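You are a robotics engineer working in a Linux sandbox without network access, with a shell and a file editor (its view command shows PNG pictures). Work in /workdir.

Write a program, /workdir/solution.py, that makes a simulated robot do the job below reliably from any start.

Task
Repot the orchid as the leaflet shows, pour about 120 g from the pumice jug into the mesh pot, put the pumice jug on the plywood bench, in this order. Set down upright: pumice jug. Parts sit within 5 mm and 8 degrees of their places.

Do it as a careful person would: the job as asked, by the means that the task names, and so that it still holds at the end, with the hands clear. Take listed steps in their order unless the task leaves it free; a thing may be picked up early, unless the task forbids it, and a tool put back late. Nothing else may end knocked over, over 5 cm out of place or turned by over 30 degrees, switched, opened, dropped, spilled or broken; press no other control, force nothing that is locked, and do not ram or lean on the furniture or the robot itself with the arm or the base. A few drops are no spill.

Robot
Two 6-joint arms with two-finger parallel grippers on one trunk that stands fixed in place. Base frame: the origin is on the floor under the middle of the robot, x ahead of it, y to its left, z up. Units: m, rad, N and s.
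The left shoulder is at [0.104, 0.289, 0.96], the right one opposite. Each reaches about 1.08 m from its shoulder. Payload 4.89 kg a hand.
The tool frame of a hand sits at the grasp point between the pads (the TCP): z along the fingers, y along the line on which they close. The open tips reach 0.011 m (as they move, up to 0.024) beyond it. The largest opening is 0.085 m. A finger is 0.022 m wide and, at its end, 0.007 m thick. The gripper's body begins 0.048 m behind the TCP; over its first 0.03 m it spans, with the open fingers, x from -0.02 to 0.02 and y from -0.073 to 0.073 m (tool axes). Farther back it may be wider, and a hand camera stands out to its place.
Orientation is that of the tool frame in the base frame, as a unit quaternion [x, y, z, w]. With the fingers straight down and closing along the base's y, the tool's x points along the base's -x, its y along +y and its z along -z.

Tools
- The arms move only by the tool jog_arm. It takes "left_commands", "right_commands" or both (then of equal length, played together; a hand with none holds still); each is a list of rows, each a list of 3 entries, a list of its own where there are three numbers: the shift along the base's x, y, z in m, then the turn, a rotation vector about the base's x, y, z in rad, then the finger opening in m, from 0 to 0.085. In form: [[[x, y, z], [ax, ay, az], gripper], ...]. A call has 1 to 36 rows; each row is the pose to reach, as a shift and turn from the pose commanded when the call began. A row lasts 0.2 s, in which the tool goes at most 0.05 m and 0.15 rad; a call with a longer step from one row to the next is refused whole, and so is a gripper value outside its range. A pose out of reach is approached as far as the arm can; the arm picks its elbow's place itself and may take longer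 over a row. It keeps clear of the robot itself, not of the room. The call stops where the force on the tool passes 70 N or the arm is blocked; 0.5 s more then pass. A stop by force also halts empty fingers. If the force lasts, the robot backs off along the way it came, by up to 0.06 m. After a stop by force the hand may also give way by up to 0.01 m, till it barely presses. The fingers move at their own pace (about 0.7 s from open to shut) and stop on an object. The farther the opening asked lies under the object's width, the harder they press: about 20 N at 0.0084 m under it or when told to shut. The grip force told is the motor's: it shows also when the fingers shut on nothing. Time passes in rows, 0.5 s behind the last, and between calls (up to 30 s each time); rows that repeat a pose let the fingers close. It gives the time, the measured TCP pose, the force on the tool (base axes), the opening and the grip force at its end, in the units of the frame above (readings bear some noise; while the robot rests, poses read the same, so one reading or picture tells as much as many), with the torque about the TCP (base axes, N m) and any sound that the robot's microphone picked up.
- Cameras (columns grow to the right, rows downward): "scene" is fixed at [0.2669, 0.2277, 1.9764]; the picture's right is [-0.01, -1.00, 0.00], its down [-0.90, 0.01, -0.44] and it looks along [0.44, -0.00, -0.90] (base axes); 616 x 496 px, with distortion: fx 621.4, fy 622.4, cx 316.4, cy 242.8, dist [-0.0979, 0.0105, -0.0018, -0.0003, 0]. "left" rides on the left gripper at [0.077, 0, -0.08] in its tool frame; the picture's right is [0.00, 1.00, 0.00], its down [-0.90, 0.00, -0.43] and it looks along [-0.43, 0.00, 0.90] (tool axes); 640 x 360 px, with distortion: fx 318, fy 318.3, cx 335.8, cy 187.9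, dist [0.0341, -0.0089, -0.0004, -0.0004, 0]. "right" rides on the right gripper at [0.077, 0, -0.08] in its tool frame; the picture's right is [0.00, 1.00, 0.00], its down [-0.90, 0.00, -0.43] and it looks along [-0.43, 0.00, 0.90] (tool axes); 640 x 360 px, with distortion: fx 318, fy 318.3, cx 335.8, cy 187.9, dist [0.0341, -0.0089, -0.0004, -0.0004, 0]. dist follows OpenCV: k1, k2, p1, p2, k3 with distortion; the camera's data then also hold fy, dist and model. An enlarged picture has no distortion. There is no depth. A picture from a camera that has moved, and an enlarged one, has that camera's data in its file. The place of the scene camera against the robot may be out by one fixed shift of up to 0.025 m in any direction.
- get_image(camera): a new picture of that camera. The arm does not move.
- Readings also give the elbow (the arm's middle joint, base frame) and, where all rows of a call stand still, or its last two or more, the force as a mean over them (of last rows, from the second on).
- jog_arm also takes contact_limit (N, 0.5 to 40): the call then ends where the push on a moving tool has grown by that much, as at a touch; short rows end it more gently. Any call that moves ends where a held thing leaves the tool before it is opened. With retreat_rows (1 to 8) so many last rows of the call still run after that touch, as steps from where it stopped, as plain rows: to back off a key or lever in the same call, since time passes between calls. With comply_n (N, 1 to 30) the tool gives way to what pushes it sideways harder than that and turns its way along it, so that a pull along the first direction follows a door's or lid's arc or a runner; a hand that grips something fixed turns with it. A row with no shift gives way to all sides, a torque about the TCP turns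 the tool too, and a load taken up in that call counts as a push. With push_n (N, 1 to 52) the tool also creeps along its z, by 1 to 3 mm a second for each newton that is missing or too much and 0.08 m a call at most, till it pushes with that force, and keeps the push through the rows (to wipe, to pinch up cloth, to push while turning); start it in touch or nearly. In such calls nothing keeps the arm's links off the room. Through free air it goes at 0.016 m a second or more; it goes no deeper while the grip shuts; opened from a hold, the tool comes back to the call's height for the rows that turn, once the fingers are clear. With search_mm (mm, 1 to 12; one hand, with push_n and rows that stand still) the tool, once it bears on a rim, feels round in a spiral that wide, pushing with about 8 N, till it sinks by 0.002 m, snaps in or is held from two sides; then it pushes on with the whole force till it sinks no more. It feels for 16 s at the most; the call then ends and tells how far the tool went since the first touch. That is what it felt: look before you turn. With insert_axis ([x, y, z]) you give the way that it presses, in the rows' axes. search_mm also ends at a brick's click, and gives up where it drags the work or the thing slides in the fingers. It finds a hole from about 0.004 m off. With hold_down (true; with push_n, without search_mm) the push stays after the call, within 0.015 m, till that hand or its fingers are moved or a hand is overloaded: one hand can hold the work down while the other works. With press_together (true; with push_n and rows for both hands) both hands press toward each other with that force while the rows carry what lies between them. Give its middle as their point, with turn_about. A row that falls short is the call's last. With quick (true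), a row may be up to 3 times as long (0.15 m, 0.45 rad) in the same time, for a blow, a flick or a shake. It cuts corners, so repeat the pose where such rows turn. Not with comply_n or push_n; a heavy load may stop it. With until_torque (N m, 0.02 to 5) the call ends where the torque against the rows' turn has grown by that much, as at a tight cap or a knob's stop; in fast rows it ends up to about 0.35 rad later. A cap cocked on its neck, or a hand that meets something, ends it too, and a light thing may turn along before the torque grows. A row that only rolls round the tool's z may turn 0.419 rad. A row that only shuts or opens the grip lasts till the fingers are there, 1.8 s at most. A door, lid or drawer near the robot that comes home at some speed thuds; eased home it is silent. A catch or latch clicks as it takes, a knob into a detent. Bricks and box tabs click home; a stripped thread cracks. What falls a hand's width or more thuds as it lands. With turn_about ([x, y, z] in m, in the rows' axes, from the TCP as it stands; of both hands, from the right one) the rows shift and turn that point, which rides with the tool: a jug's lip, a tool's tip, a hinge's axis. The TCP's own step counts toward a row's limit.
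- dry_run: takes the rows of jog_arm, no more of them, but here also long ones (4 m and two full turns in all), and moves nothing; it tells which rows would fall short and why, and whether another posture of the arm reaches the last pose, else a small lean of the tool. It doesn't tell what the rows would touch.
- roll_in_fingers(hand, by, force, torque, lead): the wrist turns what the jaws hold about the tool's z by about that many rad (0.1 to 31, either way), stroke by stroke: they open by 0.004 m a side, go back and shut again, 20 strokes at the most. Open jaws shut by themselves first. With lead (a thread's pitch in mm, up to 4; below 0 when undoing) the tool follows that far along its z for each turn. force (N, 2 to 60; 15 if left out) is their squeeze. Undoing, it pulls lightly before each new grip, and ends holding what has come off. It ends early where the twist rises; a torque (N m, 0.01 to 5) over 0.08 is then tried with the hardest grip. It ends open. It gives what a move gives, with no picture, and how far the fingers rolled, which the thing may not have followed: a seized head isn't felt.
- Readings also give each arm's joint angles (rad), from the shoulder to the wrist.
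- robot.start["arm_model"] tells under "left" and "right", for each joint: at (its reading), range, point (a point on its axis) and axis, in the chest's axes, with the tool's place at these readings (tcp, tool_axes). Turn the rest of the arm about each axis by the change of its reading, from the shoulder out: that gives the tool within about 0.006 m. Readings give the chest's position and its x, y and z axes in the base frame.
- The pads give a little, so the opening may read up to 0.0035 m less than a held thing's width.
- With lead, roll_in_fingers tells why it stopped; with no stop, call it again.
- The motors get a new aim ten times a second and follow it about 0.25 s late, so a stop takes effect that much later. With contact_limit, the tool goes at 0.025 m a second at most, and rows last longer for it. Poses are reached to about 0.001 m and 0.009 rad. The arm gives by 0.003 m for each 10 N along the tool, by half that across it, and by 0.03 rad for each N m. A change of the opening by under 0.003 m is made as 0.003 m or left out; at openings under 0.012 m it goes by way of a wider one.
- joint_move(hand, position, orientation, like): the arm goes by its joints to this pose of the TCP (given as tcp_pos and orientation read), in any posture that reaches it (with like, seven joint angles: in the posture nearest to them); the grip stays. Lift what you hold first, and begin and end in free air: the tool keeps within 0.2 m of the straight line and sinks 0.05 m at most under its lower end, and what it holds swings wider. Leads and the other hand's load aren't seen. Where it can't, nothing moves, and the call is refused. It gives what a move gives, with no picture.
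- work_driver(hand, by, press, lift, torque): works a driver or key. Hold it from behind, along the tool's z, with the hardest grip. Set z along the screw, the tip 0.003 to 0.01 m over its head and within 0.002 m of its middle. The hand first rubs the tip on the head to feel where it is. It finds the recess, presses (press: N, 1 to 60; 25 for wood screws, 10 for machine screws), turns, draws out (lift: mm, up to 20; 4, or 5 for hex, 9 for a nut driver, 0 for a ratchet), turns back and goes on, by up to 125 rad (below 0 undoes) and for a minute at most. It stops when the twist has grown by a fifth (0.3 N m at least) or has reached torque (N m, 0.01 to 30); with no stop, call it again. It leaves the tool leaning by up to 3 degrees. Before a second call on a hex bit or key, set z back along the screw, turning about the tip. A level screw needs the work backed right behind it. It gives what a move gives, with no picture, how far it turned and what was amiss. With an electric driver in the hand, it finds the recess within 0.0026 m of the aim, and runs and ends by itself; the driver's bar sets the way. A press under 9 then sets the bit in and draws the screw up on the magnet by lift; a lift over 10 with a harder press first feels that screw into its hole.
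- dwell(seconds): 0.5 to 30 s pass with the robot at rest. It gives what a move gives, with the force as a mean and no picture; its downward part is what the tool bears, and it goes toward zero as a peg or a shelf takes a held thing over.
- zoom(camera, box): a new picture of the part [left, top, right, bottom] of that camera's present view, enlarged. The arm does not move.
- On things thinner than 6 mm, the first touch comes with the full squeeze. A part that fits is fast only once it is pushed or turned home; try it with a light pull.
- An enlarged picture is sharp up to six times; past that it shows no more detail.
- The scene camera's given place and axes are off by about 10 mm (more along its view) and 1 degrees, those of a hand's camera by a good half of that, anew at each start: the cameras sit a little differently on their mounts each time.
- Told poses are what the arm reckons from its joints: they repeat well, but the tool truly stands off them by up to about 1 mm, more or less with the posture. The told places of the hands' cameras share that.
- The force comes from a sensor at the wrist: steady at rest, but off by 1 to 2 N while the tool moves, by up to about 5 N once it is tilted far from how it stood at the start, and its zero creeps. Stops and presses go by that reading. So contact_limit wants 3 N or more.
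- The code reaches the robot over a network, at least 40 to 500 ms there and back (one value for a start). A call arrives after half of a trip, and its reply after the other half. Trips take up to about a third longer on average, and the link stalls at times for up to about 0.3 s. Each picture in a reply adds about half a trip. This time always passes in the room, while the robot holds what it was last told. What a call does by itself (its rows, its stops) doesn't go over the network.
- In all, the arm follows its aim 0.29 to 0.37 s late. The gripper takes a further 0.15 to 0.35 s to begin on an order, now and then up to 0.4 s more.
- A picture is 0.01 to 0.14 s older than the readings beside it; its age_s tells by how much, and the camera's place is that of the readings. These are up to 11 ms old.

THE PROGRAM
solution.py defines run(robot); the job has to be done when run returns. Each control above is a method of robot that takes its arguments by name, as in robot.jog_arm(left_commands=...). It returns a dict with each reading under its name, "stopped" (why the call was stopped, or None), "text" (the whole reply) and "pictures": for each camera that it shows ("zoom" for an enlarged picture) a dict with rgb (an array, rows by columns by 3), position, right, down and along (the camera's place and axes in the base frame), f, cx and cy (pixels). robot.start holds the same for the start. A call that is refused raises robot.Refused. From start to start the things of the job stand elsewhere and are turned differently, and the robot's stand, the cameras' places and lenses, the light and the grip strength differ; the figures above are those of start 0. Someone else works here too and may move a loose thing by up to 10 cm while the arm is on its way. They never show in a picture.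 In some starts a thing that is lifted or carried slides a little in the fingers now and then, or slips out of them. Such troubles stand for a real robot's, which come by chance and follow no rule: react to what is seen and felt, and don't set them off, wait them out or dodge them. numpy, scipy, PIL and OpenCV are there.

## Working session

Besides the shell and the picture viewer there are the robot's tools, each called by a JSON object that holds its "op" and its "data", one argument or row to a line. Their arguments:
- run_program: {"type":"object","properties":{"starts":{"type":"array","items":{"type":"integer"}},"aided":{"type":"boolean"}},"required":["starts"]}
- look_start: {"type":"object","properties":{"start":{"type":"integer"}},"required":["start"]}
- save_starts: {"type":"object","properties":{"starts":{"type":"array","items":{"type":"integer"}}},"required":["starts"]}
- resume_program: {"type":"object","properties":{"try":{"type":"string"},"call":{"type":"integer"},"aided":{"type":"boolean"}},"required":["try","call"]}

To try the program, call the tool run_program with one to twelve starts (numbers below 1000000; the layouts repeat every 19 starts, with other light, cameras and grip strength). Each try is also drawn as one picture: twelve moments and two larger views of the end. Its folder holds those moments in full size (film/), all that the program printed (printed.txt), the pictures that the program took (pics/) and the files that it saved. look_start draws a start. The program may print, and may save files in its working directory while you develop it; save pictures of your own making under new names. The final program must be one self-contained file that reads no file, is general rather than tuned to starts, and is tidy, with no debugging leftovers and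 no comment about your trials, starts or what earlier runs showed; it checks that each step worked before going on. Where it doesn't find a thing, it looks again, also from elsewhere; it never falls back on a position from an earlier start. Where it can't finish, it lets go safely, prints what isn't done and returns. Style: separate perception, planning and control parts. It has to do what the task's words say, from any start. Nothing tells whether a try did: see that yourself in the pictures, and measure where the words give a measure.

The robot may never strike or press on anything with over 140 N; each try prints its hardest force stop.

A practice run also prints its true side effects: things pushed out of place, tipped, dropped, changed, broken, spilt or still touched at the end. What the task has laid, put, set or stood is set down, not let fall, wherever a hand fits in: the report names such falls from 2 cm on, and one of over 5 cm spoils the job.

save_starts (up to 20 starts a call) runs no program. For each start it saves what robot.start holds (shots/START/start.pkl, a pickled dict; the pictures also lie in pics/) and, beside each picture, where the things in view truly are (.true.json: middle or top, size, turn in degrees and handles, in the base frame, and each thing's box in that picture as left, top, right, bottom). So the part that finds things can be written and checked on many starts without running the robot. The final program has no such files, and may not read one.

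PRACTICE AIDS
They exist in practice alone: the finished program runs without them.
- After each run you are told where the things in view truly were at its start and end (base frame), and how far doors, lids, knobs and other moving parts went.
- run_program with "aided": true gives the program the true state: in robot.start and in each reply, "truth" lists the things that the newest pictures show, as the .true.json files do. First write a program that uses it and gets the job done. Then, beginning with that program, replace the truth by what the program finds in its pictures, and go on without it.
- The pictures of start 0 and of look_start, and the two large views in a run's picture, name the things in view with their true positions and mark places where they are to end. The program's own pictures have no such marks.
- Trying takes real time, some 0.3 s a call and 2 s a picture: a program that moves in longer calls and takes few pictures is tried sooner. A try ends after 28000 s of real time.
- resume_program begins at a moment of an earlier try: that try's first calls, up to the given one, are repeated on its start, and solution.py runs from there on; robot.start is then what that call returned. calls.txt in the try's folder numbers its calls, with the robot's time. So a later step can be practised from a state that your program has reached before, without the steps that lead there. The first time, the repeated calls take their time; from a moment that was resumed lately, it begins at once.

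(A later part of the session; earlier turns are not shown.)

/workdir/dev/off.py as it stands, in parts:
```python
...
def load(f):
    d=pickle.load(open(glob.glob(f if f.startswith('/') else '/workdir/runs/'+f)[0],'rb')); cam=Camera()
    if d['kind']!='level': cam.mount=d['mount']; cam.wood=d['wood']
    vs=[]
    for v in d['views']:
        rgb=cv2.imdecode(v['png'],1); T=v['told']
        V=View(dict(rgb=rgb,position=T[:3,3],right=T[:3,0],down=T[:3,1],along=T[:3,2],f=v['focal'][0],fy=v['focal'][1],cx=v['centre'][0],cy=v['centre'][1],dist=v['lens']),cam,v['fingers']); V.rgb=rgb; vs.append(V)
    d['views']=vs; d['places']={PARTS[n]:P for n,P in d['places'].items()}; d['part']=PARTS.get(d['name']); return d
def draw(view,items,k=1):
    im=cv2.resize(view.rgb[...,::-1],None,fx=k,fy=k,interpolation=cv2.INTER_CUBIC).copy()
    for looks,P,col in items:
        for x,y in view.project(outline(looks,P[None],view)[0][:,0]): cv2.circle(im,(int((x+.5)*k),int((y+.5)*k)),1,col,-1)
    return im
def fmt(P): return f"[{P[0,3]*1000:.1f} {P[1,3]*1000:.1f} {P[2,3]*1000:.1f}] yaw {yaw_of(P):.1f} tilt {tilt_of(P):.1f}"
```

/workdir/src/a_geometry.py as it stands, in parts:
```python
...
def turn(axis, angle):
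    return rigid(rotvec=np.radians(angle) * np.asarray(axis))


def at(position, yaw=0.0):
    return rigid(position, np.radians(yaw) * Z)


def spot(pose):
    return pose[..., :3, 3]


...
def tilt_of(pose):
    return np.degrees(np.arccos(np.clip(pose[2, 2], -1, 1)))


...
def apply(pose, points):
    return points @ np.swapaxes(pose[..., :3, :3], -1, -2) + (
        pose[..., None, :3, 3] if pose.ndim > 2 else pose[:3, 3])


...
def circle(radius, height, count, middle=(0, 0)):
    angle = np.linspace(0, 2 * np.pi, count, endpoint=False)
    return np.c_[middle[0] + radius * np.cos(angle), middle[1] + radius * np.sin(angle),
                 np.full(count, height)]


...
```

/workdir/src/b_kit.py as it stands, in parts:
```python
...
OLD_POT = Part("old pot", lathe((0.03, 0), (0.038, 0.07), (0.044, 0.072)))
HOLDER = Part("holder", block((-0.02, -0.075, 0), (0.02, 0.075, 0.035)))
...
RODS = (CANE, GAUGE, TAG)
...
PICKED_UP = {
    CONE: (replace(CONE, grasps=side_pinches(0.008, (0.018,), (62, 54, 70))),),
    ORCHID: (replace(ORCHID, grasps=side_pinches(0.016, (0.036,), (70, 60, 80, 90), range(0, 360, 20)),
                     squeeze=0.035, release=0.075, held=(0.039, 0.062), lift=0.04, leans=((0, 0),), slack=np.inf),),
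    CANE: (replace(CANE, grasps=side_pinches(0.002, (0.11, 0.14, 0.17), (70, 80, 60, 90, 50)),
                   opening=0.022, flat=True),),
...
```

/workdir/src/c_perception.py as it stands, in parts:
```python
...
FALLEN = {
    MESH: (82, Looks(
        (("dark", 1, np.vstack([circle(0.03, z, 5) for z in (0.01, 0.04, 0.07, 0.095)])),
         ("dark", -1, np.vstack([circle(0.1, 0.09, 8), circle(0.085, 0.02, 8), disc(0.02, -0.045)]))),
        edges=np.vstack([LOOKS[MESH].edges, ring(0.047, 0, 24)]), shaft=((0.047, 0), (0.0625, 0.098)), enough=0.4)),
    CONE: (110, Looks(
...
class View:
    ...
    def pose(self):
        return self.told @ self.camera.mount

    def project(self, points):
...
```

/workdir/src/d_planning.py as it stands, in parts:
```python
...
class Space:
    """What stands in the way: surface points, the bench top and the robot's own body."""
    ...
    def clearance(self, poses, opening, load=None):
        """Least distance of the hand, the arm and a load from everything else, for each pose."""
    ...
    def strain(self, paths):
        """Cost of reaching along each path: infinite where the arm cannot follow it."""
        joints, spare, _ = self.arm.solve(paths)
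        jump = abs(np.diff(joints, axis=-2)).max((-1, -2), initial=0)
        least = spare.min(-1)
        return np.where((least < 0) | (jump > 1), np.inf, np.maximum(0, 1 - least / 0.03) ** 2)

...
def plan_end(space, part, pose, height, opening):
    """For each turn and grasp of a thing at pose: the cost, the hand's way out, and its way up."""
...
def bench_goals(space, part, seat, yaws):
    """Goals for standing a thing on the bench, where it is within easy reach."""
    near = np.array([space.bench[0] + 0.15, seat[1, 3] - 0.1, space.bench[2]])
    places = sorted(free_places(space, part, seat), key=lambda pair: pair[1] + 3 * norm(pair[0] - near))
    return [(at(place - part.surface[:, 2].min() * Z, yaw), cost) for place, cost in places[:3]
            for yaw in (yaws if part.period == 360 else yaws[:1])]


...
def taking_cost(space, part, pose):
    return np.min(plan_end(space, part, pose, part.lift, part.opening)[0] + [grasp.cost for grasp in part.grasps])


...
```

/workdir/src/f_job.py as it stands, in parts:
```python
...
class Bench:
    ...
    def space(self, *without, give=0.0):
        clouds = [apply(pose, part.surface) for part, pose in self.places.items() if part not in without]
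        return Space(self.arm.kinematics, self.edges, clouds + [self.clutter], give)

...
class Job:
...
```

```bash
cd /workdir; for s in 1 3 5 8; do echo "=== $s"; grep -v "^ *[0-9]* search [a-z]* *[a-z]* \[" runs/055_start$s/log.txt | sed -n '/aircone\|air cone/,$p' | cut -c1-170 | grep -v "  held\|  lowered.*feels 2 " | head -70; done
```

```text
=== 1
  266 look air cone [621.2 256.7 741.1] yaw 14.3 tilt 0.0 su 0.95
  266     TRUE air cone meas-true [ 0.2 -0.3  1.1] 3.3 tilt 0
  290   took air cone w 0.0224 F 21.6 tool [620.6 256.6 820.3] yaw -60.9 tilt 179.7
  297 DROPPED air cone 0.42 [620.5 256.5 916.6] yaw 14.1 tilt 0.3
  297 MISHAP dropped on purpose | w 0.0116 [620.4 256.7 966.6] yaw -60.9 tilt 179.7 None
  314 look air cone [616.1 252.9 741.6] yaw 5.9 tilt 0.0 su 0.95
  314     TRUE air cone meas-true [ 0.1 -0.1  1.6] -2.1 tilt 0
  337   took air cone w 0.0228 F 22.0 tool [616.0 253.2 821.7] yaw -54.1 tilt 180.0
  368 look air cone [780.8 260.9 773.1] yaw 9.7 tilt 0.0 su 0.96 0.87 SEAT [ 0.7  0.4 -0.3] -3.5 True
  368     TRUE air cone meas-true [-0.2 -0.1  1.1] -6.3 tilt 0
  384 look orchid [741.7 494.4 740.8] yaw -90.0 tilt 0.1 su 0.74
  384     TRUE orchid meas-true [-0.3 -0.3  0.8] -0.0 tilt 0
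  403   took orchid w 0.0269 F 21.0 tool [741.1 478.4 1025.6] yaw 90.2 tilt 179.9
  409 DROPPED orchid 0.34 [746.4 464.5 913.4] yaw -89.8 tilt 0.1
  409 MISHAP dropped on purpose | w 0.016 [746.2 449.8 1113.4] yaw 90.2 tilt 179.9 None
  437 MISSED orchid [741.7 494.4 740.8] yaw -90.0 tilt 0.1 su 0.25 0.21 0.21
  437     TRUE orchid mid err [ 57.4 -33.9 105.3] tilt 96 at [-95.9 271.   22.9]
  452 MISSED orchid [741.7 494.4 740.8] yaw -90.0 tilt 0.1 su 0.30 0.36 0.17
  452     TRUE orchid mid err [ 57.4 -33.9 105.3] tilt 96 at [-95.9 271.   22.9]
  524 MISSED orchid [324.1 211.7 744.1] yaw 69.8 tilt 0.6 su 0.29 0.33 0.32
  524     TRUE orchid mid err [-360.9 -325.2  108.5] tilt 96 at [-95.9 271.   22.9]
  581 look orchid [771.4 438.3 779.5] yaw -134.2 tilt 97.0 su 0.51
  581     TRUE orchid mid err [ 1.  -1.1  1.4] tilt 96 at [-95.9 271.   22.9]
  581 MISHAP there is no way to move the orchid | w 0.0853 [705.3 511.7 1019.6] yaw -45.6 tilt 174.4 None
  615 look orchid [771.5 437.9 776.8] yaw -134.4 tilt 96.3 su 0.57
  615     TRUE orchid mid err [ 1.1 -1.3  0.4] tilt 96 at [-95.9 271.   22.9]
  615 MISHAP there is no way to move the orchid | w 0.0853 [705.3 512.9 1016.3] yaw -45.5 tilt 174.8 None
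  634 look cane [635.1 451.0 746.2] yaw 6.0 tilt 2.0 su 0.92
  634     TRUE cane meas-true [-0.3  0.6  0.1] 6.0 tilt 2
  652   took cane w 0.0068 F 21.8 tool [640.2 446.3 990.5] yaw -174.1 tilt 177.9
  659 DROPPED cane 0.33 [644.4 441.7 923.5] yaw 5.4 tilt 2.0
  659 MISHAP dropped on purpose | w 0.0 [649.4 436.8 1122.4] yaw -174.6 tilt 178.0 None
  680 MISSED cane [635.1 451.0 746.2] yaw 6.0 tilt 2.0 su 0.42 0.58 0.61
  680     TRUE cane mid err [ 24.7  19.6 -12.9] tilt 20 at [-166.9  168.   118.9]
  693 look cane [638.4 454.0 760.0] yaw 3.9 tilt 19.8 su 0.29 0.62 0.93
  693     TRUE cane mid err [ 1.3  1.2 -4.9] tilt 20 at [-166.9  168.   118.9]
  712   took cane w 0.0068 F 21.4 tool [590.7 406.8 991.8] yaw -176.4 tilt 160.0
  817   lowered cane feels 19 [-0.3 -0.  59.4] tilt 1
  817 MISHAP the cane does not go into its place | w 0.0068 [826.8 261.5 1091.8] yaw -179.4 tilt 179.4 None
  826   lowered cane feels 1 [0.3 0.2 5.6] tilt 19
  845 MISSED cane [638.4 454.0 760.0] yaw 3.9 tilt 19.8 su 0.24 0.24 0.50
  845     TRUE cane mid err [ 92.3  23.2 111.1] tilt 90 at [-257.9  146.     2.9]
  859 MISSED cane [638.4 454.0 760.0] yaw 3.9 tilt 19.8 su 0.37 0.26 0.31
  859     TRUE cane mid err [ 92.3  23.2 111.1] tilt 90 at [-257.9  146.     2.9]
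  924 MISSED cane [651.8 -211.1 745.3] yaw -0.0 tilt 4.8 su 0.29 0.40 0.43
  924     TRUE cane mid err [ 130.9 -609.7  102. ] tilt 90 at [-257.9  146.     2.9]
  983 look cane [430.6 366.2 743.8] yaw 24.4 tilt 90.1 su 0.74
  983     TRUE cane mid err [-0.3  0.5  0.7] tilt 90 at [-257.9  146.     2.9]
 1015   took cane w 0.0068 F 21.5 tool [480.8 382.6 806.8] yaw -167.8 tilt 137.7
 1051 look cane [635.7 450.7 745.9] yaw 4.0 tilt 0.0 su 0.95
 1051     TRUE cane meas-true [-0.3  0.7 -0.1] -2.0 tilt 0
 1069   took cane w 0.0068 F 21.5 tool [635.8 450.5 989.9] yaw -175.9 tilt 180.0
 1101   lowered cane feels 7 [ 3.3 -0.1 -1.6] tilt 0
 1120 look cane [830.5 262.2 832.0] yaw 8.0 tilt 0.1 su 0.94 0.79 SEAT [-0.3 -0.2 -0.4] 7.2 True
 1120     TRUE cane meas-true [-0.3  0.2 -0. ] 6.0 tilt 0
 1135 look gauge [635.8 400.9 746.0] yaw 0.0 tilt 0.2 su 0.91
 1135     TRUE gauge meas-true [ 0.8 -0.1  0. ] 0.0 tilt 0
 1154   took gauge w 0.0119 F 15.6 tool [621.9 401.6 883.9] yaw -179.9 tilt 155.0
 1161 DROPPED gauge 0.41 [659.9 367.6 922.3] yaw 0.4 tilt 0.4
 1161 MISHAP dropped on purpose | w 0.0041 [645.5 368.0 1015.4] yaw -179.5 tilt 154.8 None
 1179 look gauge [635.3 400.3 746.4] yaw 0.0 tilt 0.2 su 0.91
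 1179     TRUE gauge meas-true [0.3 0.3 0.4] 7.0 tilt 0
 1205   took gauge w 0.0119 F 14.8 tool [628.4 412.6 883.9] yaw -60.2 tilt 154.6
 1239 look gauge [763.7 222.0 832.4] yaw 0.0 tilt 0.1 su 0.75 0.77 SEAT [ 0.1 -0.1  0.2] -0.7 True
 1239     TRUE gauge meas-true [-0.3  0.   0.4] -6.0 tilt 0
 1253 look name tag [634.9 351.1 745.5] yaw 179.2 tilt 1.1 su 0.95
 1253     TRUE name tag meas-true [-1.1  0.1 -0.5] -0.8 tilt 1
 1271   took name tag w 0.002 F 15.9 tool [636.1 330.4 880.8] yaw 88.3 tilt 145.4
 1278 DROPPED name tag 0.46 [697.9 328.1 922.1] yaw 148.8 tilt 4.9
 1278 MISHAP dropped on purpose | w 0.0 [691.9 316.6 1013.9] yaw 58.5 tilt 149.9 None
=== 3
  236 look air cone [592.7 473.9 739.5] yaw 10.0 tilt 0.0 su 1.00
  236     TRUE air cone meas-true [ 0.7 -1.1 -0.5] 5.0 tilt 0
  258   took air cone w 0.022 F 36.1 tool [587.8 467.0 818.3] yaw -124.9 tilt 160.3
  267 DROPPED air cone 0.45 [487.2 318.1 854.6] yaw 10.2 tilt 0.3
  267 MISHAP dropped on purpose | w 0.012 [482.8 311.8 903.2] yaw -124.8 tilt 160.3 None
  282 MISSED air cone [592.7 473.9 739.5] yaw 10.0 tilt 0.0 su 0.00 0.00 0.02
  282     TRUE air cone meas-true [108.7 120.9  -0.5] -1.0 tilt 0
  287 MISSED air cone [592.7 473.9 739.5] yaw 10.0 tilt 0.0 su 0.00 0.00 0.00
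  287     TRUE air cone meas-true [108.7 120.9  -0.5] -1.0 tilt 0
  337 look air cone [484.2 352.4 740.0] yaw 9.9 tilt 0.0 su 1.00
  337     TRUE air cone meas-true [ 0.2 -0.6  0. ] -1.1 tilt 0
  357   took air cone w 0.0225 F 36.6 tool [484.4 351.8 819.8] yaw -65.3 tilt 179.7
  385 look air cone [731.0 157.7 771.1] yaw 10.1 tilt 0.0 su 0.96 0.86 SEAT [ 0.8 -0.2 -0.5] -2.1 True
  385     TRUE air cone meas-true [ 1.  -0.3 -0.9] -4.9 tilt 0
  399 look orchid [730.3 375.3 739.6] yaw -60.8 tilt 0.4 su 0.77
  399     TRUE orchid meas-true [ 0.2  0.1 -0.4] 0.2 tilt 0
  415   took orchid w 0.0267 F 38.7 tool [737.2 360.6 1024.5] yaw 119.1 tilt 179.3
  420 DROPPED orchid 0.34 [731.0 347.1 911.2] yaw -64.5 tilt 0.3
  420 MISHAP dropped on purpose | w 0.0155 [736.7 333.1 1111.2] yaw 115.5 tilt 179.7 None
  443 MISSED orchid [730.3 375.3 739.6] yaw -60.8 tilt 0.4 su 0.24 0.28 0.31
  443     TRUE orchid mid err [ 67.2 -17.2  98.2] tilt 90 at [-68.7 234.5  29.4]
  456 MISSED orchid [730.3 375.3 739.6] yaw -60.8 tilt 0.4 su 0.26 0.31 0.34
  456     TRUE orchid mid err [ 67.2 -17.2  98.2] tilt 90 at [-68.7 234.5  29.4]
  523 MISSED orchid [1200.0 2.0 743.6] yaw -8.0 tilt 0.0 su 0.19 0.24 0.21
  523     TRUE orchid mid err [ 535.2 -392.5  102.1] tilt 90 at [-68.7 234.5  29.4]
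  581 look orchid [777.1 340.7 780.0] yaw -114.2 tilt 92.6 su 0.41
  581     TRUE orchid mid err [ 0.7 -0.4  4. ] tilt 90 at [-68.7 234.5  29.4]
  581 MISHAP there is no way to move the orchid | w 0.0853 [563.8 394.1 1009.3] yaw -163.7 tilt 175.8 None
  603 look orchid [776.7 341.0 778.7] yaw -114.1 tilt 92.0 su 0.39
  603     TRUE orchid mid err [ 0.3 -0.1  4. ] tilt 90 at [-68.7 234.5  29.4]
  603 MISHAP there is no way to move the orchid | w 0.0853 [562.5 394.3 1010.0] yaw -163.4 tilt 175.7 None
  619 look cane [584.3 351.3 745.4] yaw 0.1 tilt 3.9 su 0.96
  619     TRUE cane meas-true [ 0.1 -0.3 -0.8] 1.1 tilt 4
  619 MISHAP there is no way to move the cane | w 0.0853 [496.5 374.4 998.4] yaw 114.0 tilt 154.5 None
  664 look cane [584.7 351.3 745.2] yaw 0.1 tilt 3.9 su 0.99
  664     TRUE cane meas-true [ 0.5 -0.4 -1.1] 1.1 tilt 4
  664 MISHAP there is no way to move the cane | w 0.0853 [497.3 372.1 997.0] yaw 114.0 tilt 154.4 None
  709 look cane [584.2 351.2 745.3] yaw 0.1 tilt 3.9 su 0.94
  709     TRUE cane meas-true [ 0.1 -0.4 -1. ] 1.1 tilt 4
  709 MISHAP there is no way to move the cane | w 0.0853 [497.6 371.9 997.9] yaw 114.1 tilt 154.5 None
  751 look gauge [585.2 300.3 745.9] yaw 0.0 tilt 0.2 su 0.88
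  751     TRUE gauge meas-true [ 0.2 -0.7 -0.1] 0.0 tilt 0
  772   took gauge w 0.012 F 25.4 tool [585.2 286.8 884.4] yaw -90.1 tilt 155.3
  778 DROPPED gauge 0.54 [639.0 220.5 921.4] yaw -0.7 tilt 0.4
  778 MISHAP dropped on purpose | w 0.0035 [638.7 207.1 1014.6] yaw -90.6 tilt 155.4 None
  796 look gauge [582.1 254.1 742.7] yaw 13.9 tilt 2.0 su 0.62 0.63 0.40
  796     TRUE gauge mid err [-97.2 -13.1  42.2] tilt 90 at [-48.7 106.5   6.4]
  808 NOT THERE gauge [577.5 255.8 743.2] yaw 13.8 tilt 2.0 0.41
  822 look gauge [584.4 252.3 743.8] yaw 14.0 tilt 1.6 su 0.58 0.60 0.54
  822     TRUE gauge mid err [-95.3 -14.4  43.3] tilt 90 at [-48.7 106.5   6.4]
  822 MISHAP there is no way to move the gauge | w 0.0853 [529.8 293.0 923.2] yaw 144.6 tilt 165.3 None
  862 look gauge [584.5 252.3 744.0] yaw 14.0 tilt 1.9 su 0.55 0.59 0.62
  862     TRUE gauge mid err [-95.  -14.3  43.5] tilt 90 at [-48.7 106.5   6.4]
  862 MISHAP there is no way to move the gauge | w 0.0853 [532.0 291.9 923.8] yaw 144.4 tilt 165.5 None
  903 look name tag [584.5 250.6 745.0] yaw 178.7 tilt 1.2 su 0.97
  903     TRUE name tag meas-true [-1.5 -0.4 -1. ] -1.3 tilt 1
  920   took name tag w 0.002 F 34.3 tool [586.2 230.4 881.0] yaw 87.4 tilt 144.8
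  928 DROPPED name tag 0.38 [482.7 283.6 892.5] yaw 152.4 tilt 5.0
  928 MISHAP dropped on purpose | w 0.0 [478.3 271.2 984.3] yaw 61.7 tilt 149.9 None
  950 MISSED name tag [584.5 250.6 745.0] yaw 178.7 tilt 1.2 su 0.20 0.45 0.22
  950     TRUE name tag mid err [-110.5   12.6  789. ] tilt 90 at [ -33.7   77.5 -738.6]
  962 MISSED name tag [584.5 250.6 745.0] yaw 178.7 tilt 1.2 su 0.42 0.53 0.41
  962     TRUE name tag mid err [-110.5   12.6  789. ] tilt 90 at [ -33.7   77.5 -738.6]
 1029 MISSED name tag [620.9 261.9 745.3] yaw -172.1 tilt 1.7 su 0.32 0.37 0.53
 1029     TRUE name tag mid err [-73.9  23.4 789.3] tilt 90 at [ -33.7   77.5 -738.6]
 1051 search fallen name tag [283.6 467.2 839.9] yaw 137.8 tilt 128.0 su 0.55
 1084 look name tag [179.2 410.1 752.9] yaw -0.1 tilt 94.1 su 0.76
 1084     TRUE name tag mid err [-520.   216.8  748.7] tilt 90 at [ -33.7   77.5 -738.6]
 1084 MISHAP there is no way to move the name tag | w 0.0853 [289.3 435.9 911.6] yaw 29.9 tilt 141.5 None
 1099 MISHAP the arm did not get through (it fell short) | w 0.0853 [186.7 386.7 855.0] yaw 165.6 tilt 141.9 None
=== 5
  235 look air cone [646.8 148.2 740.0] yaw 14.1 tilt 0.0 su 0.96
  235     TRUE air cone meas-true [-0.2  0.2 -0. ] -4.9 tilt 0
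  251   took air cone w 0.0229 F 28.0 tool [646.3 147.9 819.5] yaw 148.9 tilt 179.9
  259 DROPPED air cone 0.44 [634.0 171.0 946.3] yaw 6.5 tilt 0.1
  259 MISHAP dropped on purpose | w 0.0123 [633.9 171.0 996.3] yaw 141.5 tilt 179.9 None
  271 MISSED air cone [646.8 148.2 740.0] yaw 14.1 tilt 0.0 su 0.39 0.27 0.11
  271     TRUE air cone mid err [ -4.2 -33.8   8. ] tilt 110 at [-128.7   20.7   16.3]
  276 MISSED air cone [646.8 148.2 740.0] yaw 14.1 tilt 0.0 su 0.47 0.38 0.09
  276     TRUE air cone mid err [ -4.2 -33.8   8. ] tilt 110 at [-128.7   20.7   16.3]
  323 MISSED air cone [644.8 181.2 740.0] yaw 10.0 tilt 0.0 su 0.34 0.38 0.39
  323     TRUE air cone mid err [-6.2 -0.8  8. ] tilt 110 at [-128.7   20.7   16.3]
  341 search fallen air cone [628.3 184.1 763.9] yaw -141.2 tilt 108.3 su 0.49
  389 look air cone [627.7 184.7 764.7] yaw -4.7 tilt 111.8 su 0.63
  389     TRUE air cone mid err [-1.1  0.8 -0.2] tilt 110 at [-128.7   20.7   16.3]
  389 MISHAP there is no way to move the air cone | w 0.0847 [664.6 174.5 920.8] yaw -30.4 tilt 174.5 None
  427 look air cone [627.9 184.3 764.5] yaw -4.7 tilt 110.9 su 0.68
  427     TRUE air cone mid err [-0.8  0.5 -0.1] tilt 110 at [-128.7   20.7   16.3]
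  427 MISHAP there is no way to move the air cone | w 0.0847 [662.8 175.6 921.6] yaw -30.1 tilt 174.4 None
  445 look orchid [735.3 335.1 740.9] yaw -71.8 tilt 0.2 su 0.58 0.61 0.60
  445     TRUE orchid meas-true [-2.  -0.8  0.9] 0.2 tilt 0
  450 near orchid [736.2 336.4 740.9] yaw -72.1 tilt 0.2 0.46
  461   took orchid w 0.0268 F 29.8 tool [740.5 320.9 1026.0] yaw 108.0 tilt 179.7
  467 DROPPED orchid 0.35 [740.6 310.4 911.0] yaw -74.4 tilt 0.4
  467 MISHAP dropped on purpose | w 0.0161 [746.1 295.9 1111.0] yaw 105.6 tilt 179.6 None
  490 MISSED orchid [735.3 335.1 740.9] yaw -71.8 tilt 0.2 su 0.25 0.29 0.27
  490     TRUE orchid mid err [ 51.5 -16.1  84.4] tilt 83 at [-96.7 193.7  44.3]
  502 MISSED orchid [735.3 335.1 740.9] yaw -71.8 tilt 0.2 su 0.25 0.23 0.26
  502     TRUE orchid mid err [ 51.5 -16.1  84.4] tilt 83 at [-96.7 193.7  44.3]
  559 MISSED orchid [330.1 170.1 743.7] yaw 156.0 tilt 0.1 su 0.24 0.23 0.20
  559     TRUE orchid mid err [-349.2 -186.5   87.2] tilt 83 at [-96.7 193.7  44.3]
  611 look orchid [802.4 307.8 772.7] yaw -107.7 tilt 84.1 su 0.41
  611     TRUE orchid mid err [1.7 0.7 0.2] tilt 83 at [-96.7 193.7  44.3]
  611 MISHAP there is no way to move the orchid | w 0.0847 [593.8 348.1 1036.0] yaw -159.9 tilt 175.5 None
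  637 look orchid [802.2 305.9 776.3] yaw -108.5 tilt 85.0 su 0.39
  637     TRUE orchid mid err [ 1.7 -0.3  1.6] tilt 83 at [-96.7 193.7  44.3]
  637 MISHAP there is no way to move the orchid | w 0.0847 [592.2 349.6 1036.0] yaw -160.4 tilt 175.4 None
  654 look cane [635.1 351.3 745.8] yaw 14.0 tilt 3.6 su 0.87
  654     TRUE cane meas-true [-0.9  0.5 -0.4] -6.0 tilt 4
  654 MISHAP there is no way to move the cane | w 0.0847 [545.7 374.9 996.9] yaw 114.4 tilt 154.6 None
  699 look cane [634.7 350.9 745.6] yaw 14.0 tilt 3.4 su 0.89
  699     TRUE cane meas-true [-1.2  0.4 -0.5] -6.0 tilt 4
  699 MISHAP there is no way to move the cane | w 0.0847 [540.3 372.8 997.1] yaw 114.3 tilt 154.7 None
  744 look cane [634.9 350.9 745.5] yaw 14.0 tilt 3.5 su 0.81 0.80 0.81
  744     TRUE cane meas-true [-1.   0.3 -0.7] -6.0 tilt 4
  744 MISHAP there is no way to move the cane | w 0.0847 [539.6 372.3 996.7] yaw 114.2 tilt 154.4 None
  788 look gauge [634.5 301.4 746.1] yaw 10.0 tilt 0.3 su 0.85
  788     TRUE gauge meas-true [-0.5  0.4  0.1] -5.0 tilt 0
  812   took gauge w 0.0121 F 19.1 tool [641.1 287.6 884.4] yaw -65.1 tilt 155.1
  818 DROPPED gauge 0.4 [657.9 267.2 921.5] yaw 8.3 tilt 0.2
  818 MISHAP dropped on purpose | w 0.0035 [663.8 254.3 1014.6] yaw -66.8 tilt 154.9 None
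  838 look gauge [635.2 301.5 746.0] yaw 8.0 tilt 0.2 su 0.83
  838     TRUE gauge meas-true [ 0.2  0.5 -0. ] -3.0 tilt 0
  862   took gauge w 0.0117 F 18.8 tool [640.8 288.3 883.9] yaw -67.0 tilt 155.0
  892 look gauge [759.0 120.9 832.4] yaw 0.0 tilt 0.2 su 0.80 0.73 SEAT [-0.  -0.3  0.5] -0.1 True
  892     TRUE gauge meas-true [-1.  -0.1  0.4] -4.0 tilt 0
  906 look name tag [634.6 251.5 745.3] yaw 179.3 tilt 1.0 su 0.97
  906     TRUE name tag meas-true [-1.4  0.5 -0.7] -0.7 tilt 1
  926   took name tag w 0.002 F 23.9 tool [636.4 231.1 880.3] yaw -91.5 tilt 144.9
  934 DROPPED name tag 0.5 [689.4 230.3 921.7] yaw 151.9 tilt 5.2
  934 MISHAP dropped on purpose | w 0.0 [684.4 218.8 1013.6] yaw -118.5 tilt 150.2 None
  952 MISSED name tag [634.6 251.5 745.3] yaw 179.3 tilt 1.0 su 0.22 0.27 0.43
  952     TRUE name tag mid err [-1.6 63.5 49.3] tilt 90 at [-142.7   26.7    1.3]
  962 MISSED name tag [634.6 251.5 745.3] yaw 179.3 tilt 1.0 su 0.30 0.47 0.60
  962     TRUE name tag mid err [-1.6 63.5 49.3] tilt 90 at [-142.7   26.7    1.3]
 1019 MISSED name tag [661.5 252.2 745.9] yaw 140.5 tilt 0.7 su 0.05 0.17 0.40
 1019     TRUE name tag mid err [24.2 64.6 49.9] tilt 90 at [-142.7   26.7    1.3]
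 1040 search fallen name tag [674.3 210.4 742.0] yaw 122.5 tilt 90.2 su 0.66
 1078 look name tag [674.9 210.9 741.0] yaw -29.3 tilt 90.1 su 0.78
 1078     TRUE name tag mid err [-0.4 -0.8 -0.1] tilt 90 at [-142.7   26.7    1.3]
 1078 MISHAP there is no way to move the name tag | w 0.0851 [660.3 231.5 901.9] yaw 62.2 tilt 175.3 None
=== 8
  228 look air cone [482.5 225.7 740.3] yaw 14.0 tilt 0.0 su 0.98
  228     TRUE air cone meas-true [-0.5 -0.3  0.3] -1.0 tilt 0
  247   took air cone w 0.0228 F 29.1 tool [482.5 225.1 820.7] yaw -60.9 tilt 179.6
  253 DROPPED air cone 0.4 [510.6 223.0 917.0] yaw 14.1 tilt 0.3
  253 MISHAP dropped on purpose | w 0.0125 [510.8 223.0 967.0] yaw -60.9 tilt 179.7 None
  268 look air cone [482.9 224.7 740.9] yaw 6.0 tilt 0.0 su 0.98
  268     TRUE air cone meas-true [-1.1 -0.3  0.9] 4.0 tilt 0
  288   took air cone w 0.0228 F 29.3 tool [483.5 224.2 820.1] yaw -54.0 tilt 179.9
  303   lowered air cone feels 3 [-1.8  3.2 -2. ] tilt 0
  318 look air cone [678.0 212.3 772.7] yaw 2.0 tilt 0.0 su 0.96 0.96 SEAT [-1.1  0.3 -0.2] 3.0 True
  318     TRUE air cone meas-true [-0.  -0.7  0.7] -7.0 tilt 0
  332 look orchid [762.4 448.7 740.5] yaw -80.0 tilt 0.1 su 0.74
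  332     TRUE orchid meas-true [-1.3 -1.1  0.5] 0.0 tilt 0
  348   took orchid w 0.0269 F 29.2 tool [764.6 433.5 1025.1] yaw 99.7 tilt 179.5
  354 DROPPED orchid 0.36 [745.1 394.9 912.8] yaw -82.5 tilt 0.6
  354 MISHAP dropped on purpose | w 0.0161 [745.6 381.3 1112.9] yaw 97.5 tilt 179.4 None
  377 MISSED orchid [762.4 448.7 740.5] yaw -80.0 tilt 0.1 su 0.21 0.28 0.30
  377     TRUE orchid mid err [ 56.8 -24.4 106. ] tilt 94 at [ 25.9 266.3  21.9]
  387 MISSED orchid [762.4 448.7 740.5] yaw -80.0 tilt 0.1 su 0.19 0.14 0.23
  387     TRUE orchid mid err [ 56.8 -24.4 106. ] tilt 94 at [ 25.9 266.3  21.9]
  450 MISSED orchid [1200.0 116.0 744.1] yaw 130.0 tilt 0.0 su 0.27 0.26 0.14
  450     TRUE orchid mid err [ 497.5 -364.   109.6] tilt 94 at [ 25.9 266.3  21.9]
  500 look orchid [819.1 418.8 778.1] yaw -115.9 tilt 95.7 su 0.46
  500     TRUE orchid mid err [ 0.8 -1.   2.8] tilt 94 at [ 25.9 266.3  21.9]
  500 MISHAP there is no way to move the orchid | w 0.0847 [593.2 507.1 999.8] yaw 129.1 tilt 161.6 None
  520 look orchid [819.1 419.2 778.0] yaw -115.7 tilt 95.6 su 0.49
  520     TRUE orchid mid err [ 0.7 -0.9  3. ] tilt 94 at [ 25.9 266.3  21.9]
  520 MISHAP there is no way to move the orchid | w 0.0847 [593.4 507.2 999.4] yaw 129.3 tilt 161.4 None
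  538 look cane [534.2 400.6 745.9] yaw 8.0 tilt 2.1 su 0.98
  538     TRUE cane meas-true [-1.1 -0.8 -0.2] -7.0 tilt 2
  553   took cane w 0.0067 F 29.9 tool [539.2 395.1 989.5] yaw -172.3 tilt 178.1
  559 DROPPED cane 0.37 [565.3 367.2 922.7] yaw 6.5 tilt 1.6
  559 MISHAP dropped on purpose | w 0.0 [570.2 364.7 1121.6] yaw -173.5 tilt 178.4 None
  577 MISSED cane [534.2 400.6 745.9] yaw 8.0 tilt 2.1 su 0.30 0.40 0.35
  577     TRUE cane mid err [-26.1 -59.8 101.8] tilt 90 at [-116.1  247.3    3.9]
  588 MISSED cane [534.2 400.6 745.9] yaw 8.0 tilt 2.1 su 0.32 0.33 0.35
  588     TRUE cane mid err [-26.1 -59.8 101.8] tilt 90 at [-116.1  247.3    3.9]
  642 MISSED cane [548.8 -248.2 746.2] yaw 12.0 tilt 2.1 su 0.42 0.40 0.37
  642     TRUE cane mid err [ -12.3 -709.4  102.1] tilt 90 at [-116.1  247.3    3.9]
  692 MISSED cane [747.4 454.4 777.0] yaw -141.8 tilt 97.5 su 0.36
  692     TRUE cane mid err [112.7  64.8  19.9] tilt 90 at [-116.1  247.3    3.9]
  757 MISSED cane [657.8 464.4 745.7] yaw 12.0 tilt 2.6 su 0.56 0.58 0.55
  757     TRUE cane mid err [ 97.1  10.4 101.6] tilt 90 at [-116.1  247.3    3.9]
  815 MISSED cane [576.6 461.7 817.1] yaw -175.4 tilt 110.2 su 0.38
  815     TRUE cane mid err [107.4   0.4  38.6] tilt 90 at [-116.1  247.3    3.9]
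  815 MISHAP the cane is not to be found | w 0.0852 [698.2 371.9 1012.0] yaw -71.8 tilt 175.0 None
  830 MISSED cane [534.2 400.6 745.9] yaw 8.0 tilt 2.1 su 0.30 0.35 0.30
  830     TRUE cane mid err [-26.1 -59.8 101.8] tilt 90 at [-116.1  247.3    3.9]
  841 MISSED cane [534.2 400.6 745.9] yaw 8.0 tilt 2.1 su 0.33 0.38 0.39
  841     TRUE cane mid err [-26.1 -59.8 101.8] tilt 90 at [-116.1  247.3    3.9]
  896 MISSED cane [549.8 -250.1 746.1] yaw 14.0 tilt 0.8 su 0.36 0.44 0.37
  896     TRUE cane mid err [ -12.3 -709.3  102.1] tilt 90 at [-116.1  247.3    3.9]
  966 MISSED cane [578.0 500.7 757.2] yaw 79.1 tilt 94.0 su 0.45
  966     TRUE cane mid err [112.5  21.2   6.2] tilt 90 at [-116.1  247.3    3.9]
 1029 MISSED cane [656.8 462.5 746.4] yaw 13.9 tilt 4.4 su 0.46 0.64 0.57
 1029     TRUE cane mid err [ 99.1   9.9 102.1] tilt 90 at [-116.1  247.3    3.9]
 1087 MISSED cane [574.3 465.0 817.6] yaw -168.4 tilt 109.1 su 0.36
 1087     TRUE cane mid err [105.5   0.8  40.8] tilt 90 at [-116.1  247.3    3.9]
 1087 MISHAP the cane is not to be found | w 0.0852 [693.8 370.7 1014.3] yaw -73.6 tilt 175.1 None
 1102 look gauge [534.6 350.5 745.8] yaw -0.0 tilt 0.3 su 0.93
 1102     TRUE gauge meas-true [-0.4 -0.5 -0.2] -0.0 tilt 0
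 1123   took gauge w 0.012 F 22.3 tool [534.6 336.9 883.6] yaw -90.1 tilt 154.9
 1129 DROPPED gauge 0.45 [572.6 295.0 923.0] yaw 0.2 tilt 0.3
 1129 MISHAP dropped on purpose | w 0.0036 [573.0 280.5 1016.0] yaw -89.9 tilt 154.8 None
 1147 MISSED gauge [534.6 350.5 745.8] yaw -0.0 tilt 0.3 su 0.43 0.42 0.51
 1147     TRUE gauge meas-true [ -9.4  13.5 -30.2] -0.0 tilt 0
 1157 look gauge [531.3 304.8 745.1] yaw 10.0 tilt 1.0 su 0.56 0.61 0.35
 1157     TRUE gauge meas-true [-12.7 -32.2 -30.9] -5.0 tilt 0
 1174 NOT THERE gauge [527.4 304.2 745.2] yaw 10.0 tilt 1.0 0.38
 1187 look gauge [534.0 302.3 744.2] yaw 14.0 tilt 2.1 su 0.59 0.66 0.48
```

```bash
cd /workdir/dev; cat > t_up.py <<'EOF'
from off import *
START=pickle.load(open('/workdir/shots/0/start.pkl','rb'))
class Rb: start=START
def world(f):
    d=load(f); c=load(f.split('/')[0]+'/d003_calib*')
    j=Job(Rb); b=j.bench; b.places=d['places']; b.edges=d['edges']; b.clutter=c['clutter']; j.arm.aim=d['tool']
    return j,b,d['part']
def why(b,part,handled,pose):
    sp=b.space(part); itself=Space(sp.arm,sp.bench,[apply(pose,part.surface)])
    nob=Space(sp.arm,np.array([0.3,2,0]),[sp.tree.data]); onlyb=Space(sp.arm,sp.bench,[np.zeros((1,3))])
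    itself.bench=np.array([0.3,2,0])
    rows=[]
    for t in range(0,360,handled.period):
      for k,g in enumerate(handled.grasps):
        T=pose@turn(Z,t)@g.tool
        if T[2,2]>-0.0: continue
        out=np.array([at(s*(pose@turn(Z,t))[:3,:3]@g.back)@T for s in np.linspace(0,1,5)])
        rows.append((t,k,180-tilt_of(T),sp.strain(out),*[s.clearance(out,handled.opening).min()*1000 for s in (onlyb,nob,itself)]))
    rows=np.array(rows); rows=rows[np.argsort(-np.minimum(rows[:,4],rows[:,5])+1000*~np.isfinite(rows[:,3]))]
    print('turn k tooltilt strain bench others itself'); print(rows[:8])
if __name__=='__main__':
  for f in sys.argv[1:]:
    j,b,part=world(f); pose=b.places[part]; print('==',f,fmt(pose),'edges',b.edges*1000)
    for h in PICKED_UP[part]:
        print('cost',taking_cost(b.space(part),h,pose)); why(b,part,h,pose)
        seat=b.seat(part)
        goals=[(at(spot(pose)),0)] if part in RODS else bench_goals(b.space(part),part,seat,range(0,360,45))
        print('goals',len(goals),[int(np.isfinite(plan_end(b.space(part),h,g,h.entry,h.release)[0]).sum()) for g,_ in goals+[(seat,0)]])
EOF
python3 t_up.py 055_start1/d026* 055_start5/d020* 055_start5/d029* 055_start5/d046*
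```

```text
== 055_start1/d026* [771.5 437.9 776.8] yaw -134.4 tilt 96.3 edges [516.  640.  740.1]
cost inf
turn k tooltilt strain bench others itself
[[ 0.  31.  38.9  0.   2.2 -3.6 13. ]
 [ 0.  38.  19.5  0.  15.3 -4.5 13. ]
 [ 0.  39.  19.5  0.  15.3 -4.5 13. ]
 [ 0.  45.  16.4  0.  28.  -5.1 13. ]
 [ 0.  44.  16.4  0.  28.  -5.1 13. ]
 [ 0.  47.   6.5  0.  27.9 -5.2 13. ]
 [ 0.  46.   6.5  0.  27.9 -5.2 13. ]
 [ 0.  41.  26.3  0.   7.9 -5.9 13. ]]
goals 24 [1, 2, 3, 1, 2, 3, 4, 1, 1, 3, 3, 2, 2, 4, 4, 2, 2, 2, 3, 2, 2, 3, 4, 2, 0]
== 055_start5/d020* [627.9 184.3 764.5] yaw -4.7 tilt 110.9 edges [516.  532.  739.7]
cost inf
turn k tooltilt strain bench others itself
[[ 45.    5.   60.1   0.   -1.4 -13.   -3. ]
 [ 60.    5.   71.5   0.6  -7.  -14.   -2.9]
 [ 60.    4.   71.5   0.6  -7.  -17.6  -2.9]
 [315.    3.   71.    0.   -4.2 -17.7  -1.3]
 [315.    2.   71.    0.  -19.  -19.4  -1.3]
 [ 45.    4.   60.1   0.   -1.4 -19.7  -3. ]
 [  0.    3.   56.9   0.1  13.2 -31.1  -1. ]
 [315.    1.   65.4   0.   -1.6 -33.7  -2.6]]
goals 3 [7, 7, 6, 0]
== 055_start5/d029* [802.2 305.9 776.3] yaw -108.5 tilt 85.0 edges [516.  532.  739.7]
cost 3.0290451956199114
turn k tooltilt strain bench others itself
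[[ 0.  39.  17.1  0.  21.7 10.8 13. ]
 [ 0.  38.  17.1  0.  21.7 10.8 13. ]
 [ 0.  37.  17.   0.  10.6  6.1 13. ]
 [ 0.  36.  17.   0.  10.6  6.1 13. ]
 [ 0.  28.   6.2  0.  30.   6.  13. ]
 [ 0.  29.   6.2  0.  30.   6.  13. ]
 [ 0.  31.   6.1  0.  30.   2.5 13. ]
 [ 0.  30.   6.1  0.  30.   2.5 13. ]]
goals 24 [2, 2, 3, 2, 2, 3, 3, 3, 1, 1, 3, 2, 1, 2, 4, 3, 2, 2, 3, 2, 2, 3, 4, 3, 0]
== 055_start5/d046* [674.9 210.8 741.1] yaw 81.4 tilt 90.2 edges [516.  532.  739.7]
cost inf
turn k tooltilt strain bench others itself
[[180.    3.    4.2   0.    2.5  -2.3   6.8]
 [180.    2.    4.2   0.    2.5  -2.3   6.8]
 [180.    1.   10.2   0.    2.8  -3.6   6.9]
 [180.    0.   10.2   0.    2.8  -3.6   6.9]
 [180.   10.    4.2   0.    2.5  -3.9   6.8]
 [180.   11.    4.2   0.    2.5  -3.9   6.8]
 [180.   12.   18.2   0.    3.2  -4.    7. ]
 [180.   13.   18.2   0.    3.2  -4.    7. ]]
goals 1 [1, 0]
cost inf
turn k tooltilt strain bench others itself
[[180.    0.   90.    inf -27.1   5.4   8. ]
 [180.    1.   90.    inf -27.1   5.4   8. ]
 [180.    2.   89.9   inf -37.2   2.3   8. ]
 [180.    3.   89.9   inf -37.2   2.3   8. ]
 [180.    7.   89.8   inf -39.5 -17.3   8. ]
 [180.    6.   89.8   inf -39.5  -2.1   8. ]
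 [180.    5.   89.9   inf -39.5  -0.5   8. ]
 [180.    4.   89.9   inf -39.5  -0.5   8. ]]
goals 1 [0, 8]
```

```bash
cd /workdir/dev; cat > t_v.py <<'EOF'
from off import *
ims=[]
for f in sys.argv[1:]:
    d=load(f); v=d['views'][0]; P=d['places'][d['part']]
    im=draw(v,[(FALLEN[d['part']][1],P,(0,0,255))])
    for p in (OLD_POT,HOLDER):
        for x,y in v.project(apply(d['places'][p],p.surface[::12])): cv2.circle(im,(int(x),int(y)),1,(255,0,0),-1)
    ims.append(cv2.resize(im,(520,292)))
while len(ims)%2: ims.append(0*ims[0])
cv2.imwrite('/workdir/pics/v.png',np.vstack([np.hstack(ims[i:i+2]) for i in range(0,len(ims),2)]))
EOF
python3 t_v.py 055_start1/d026* 055_start5/d020* 055_start5/d029* 055_start5/d046* $(ls /workdir/runs/055_start3/*look_orchid* | tail -1) $(ls /workdir/runs/055_start8/*look_orchid* | tail -1); cat ../runs/055_start{1,3,5,8}/printed.txt | tail -30 | cut -c1-200
```

```text
['riser ok0', 'mesh pot ok0', 'air cone ok1', 'orchid FAILED', 'cane ok2', 'gauge ok1', 'name tag FAILED']
['riser ok0', 'mesh pot ok0', 'air cone ok1', 'orchid FAILED', 'cane FAILED', 'gauge FAILED', 'name tag FAILED']
['riser ok0', 'mesh pot ok0', 'air cone FAILED', 'orchid FAILED', 'cane FAILED', 'gauge ok1', 'name tag FAILED']
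['riser ok0', 'mesh pot ok0', 'air cone ok1', 'orchid FAILED', 'cane FAILED', 'gauge FAILED', 'name tag FAILED']
```

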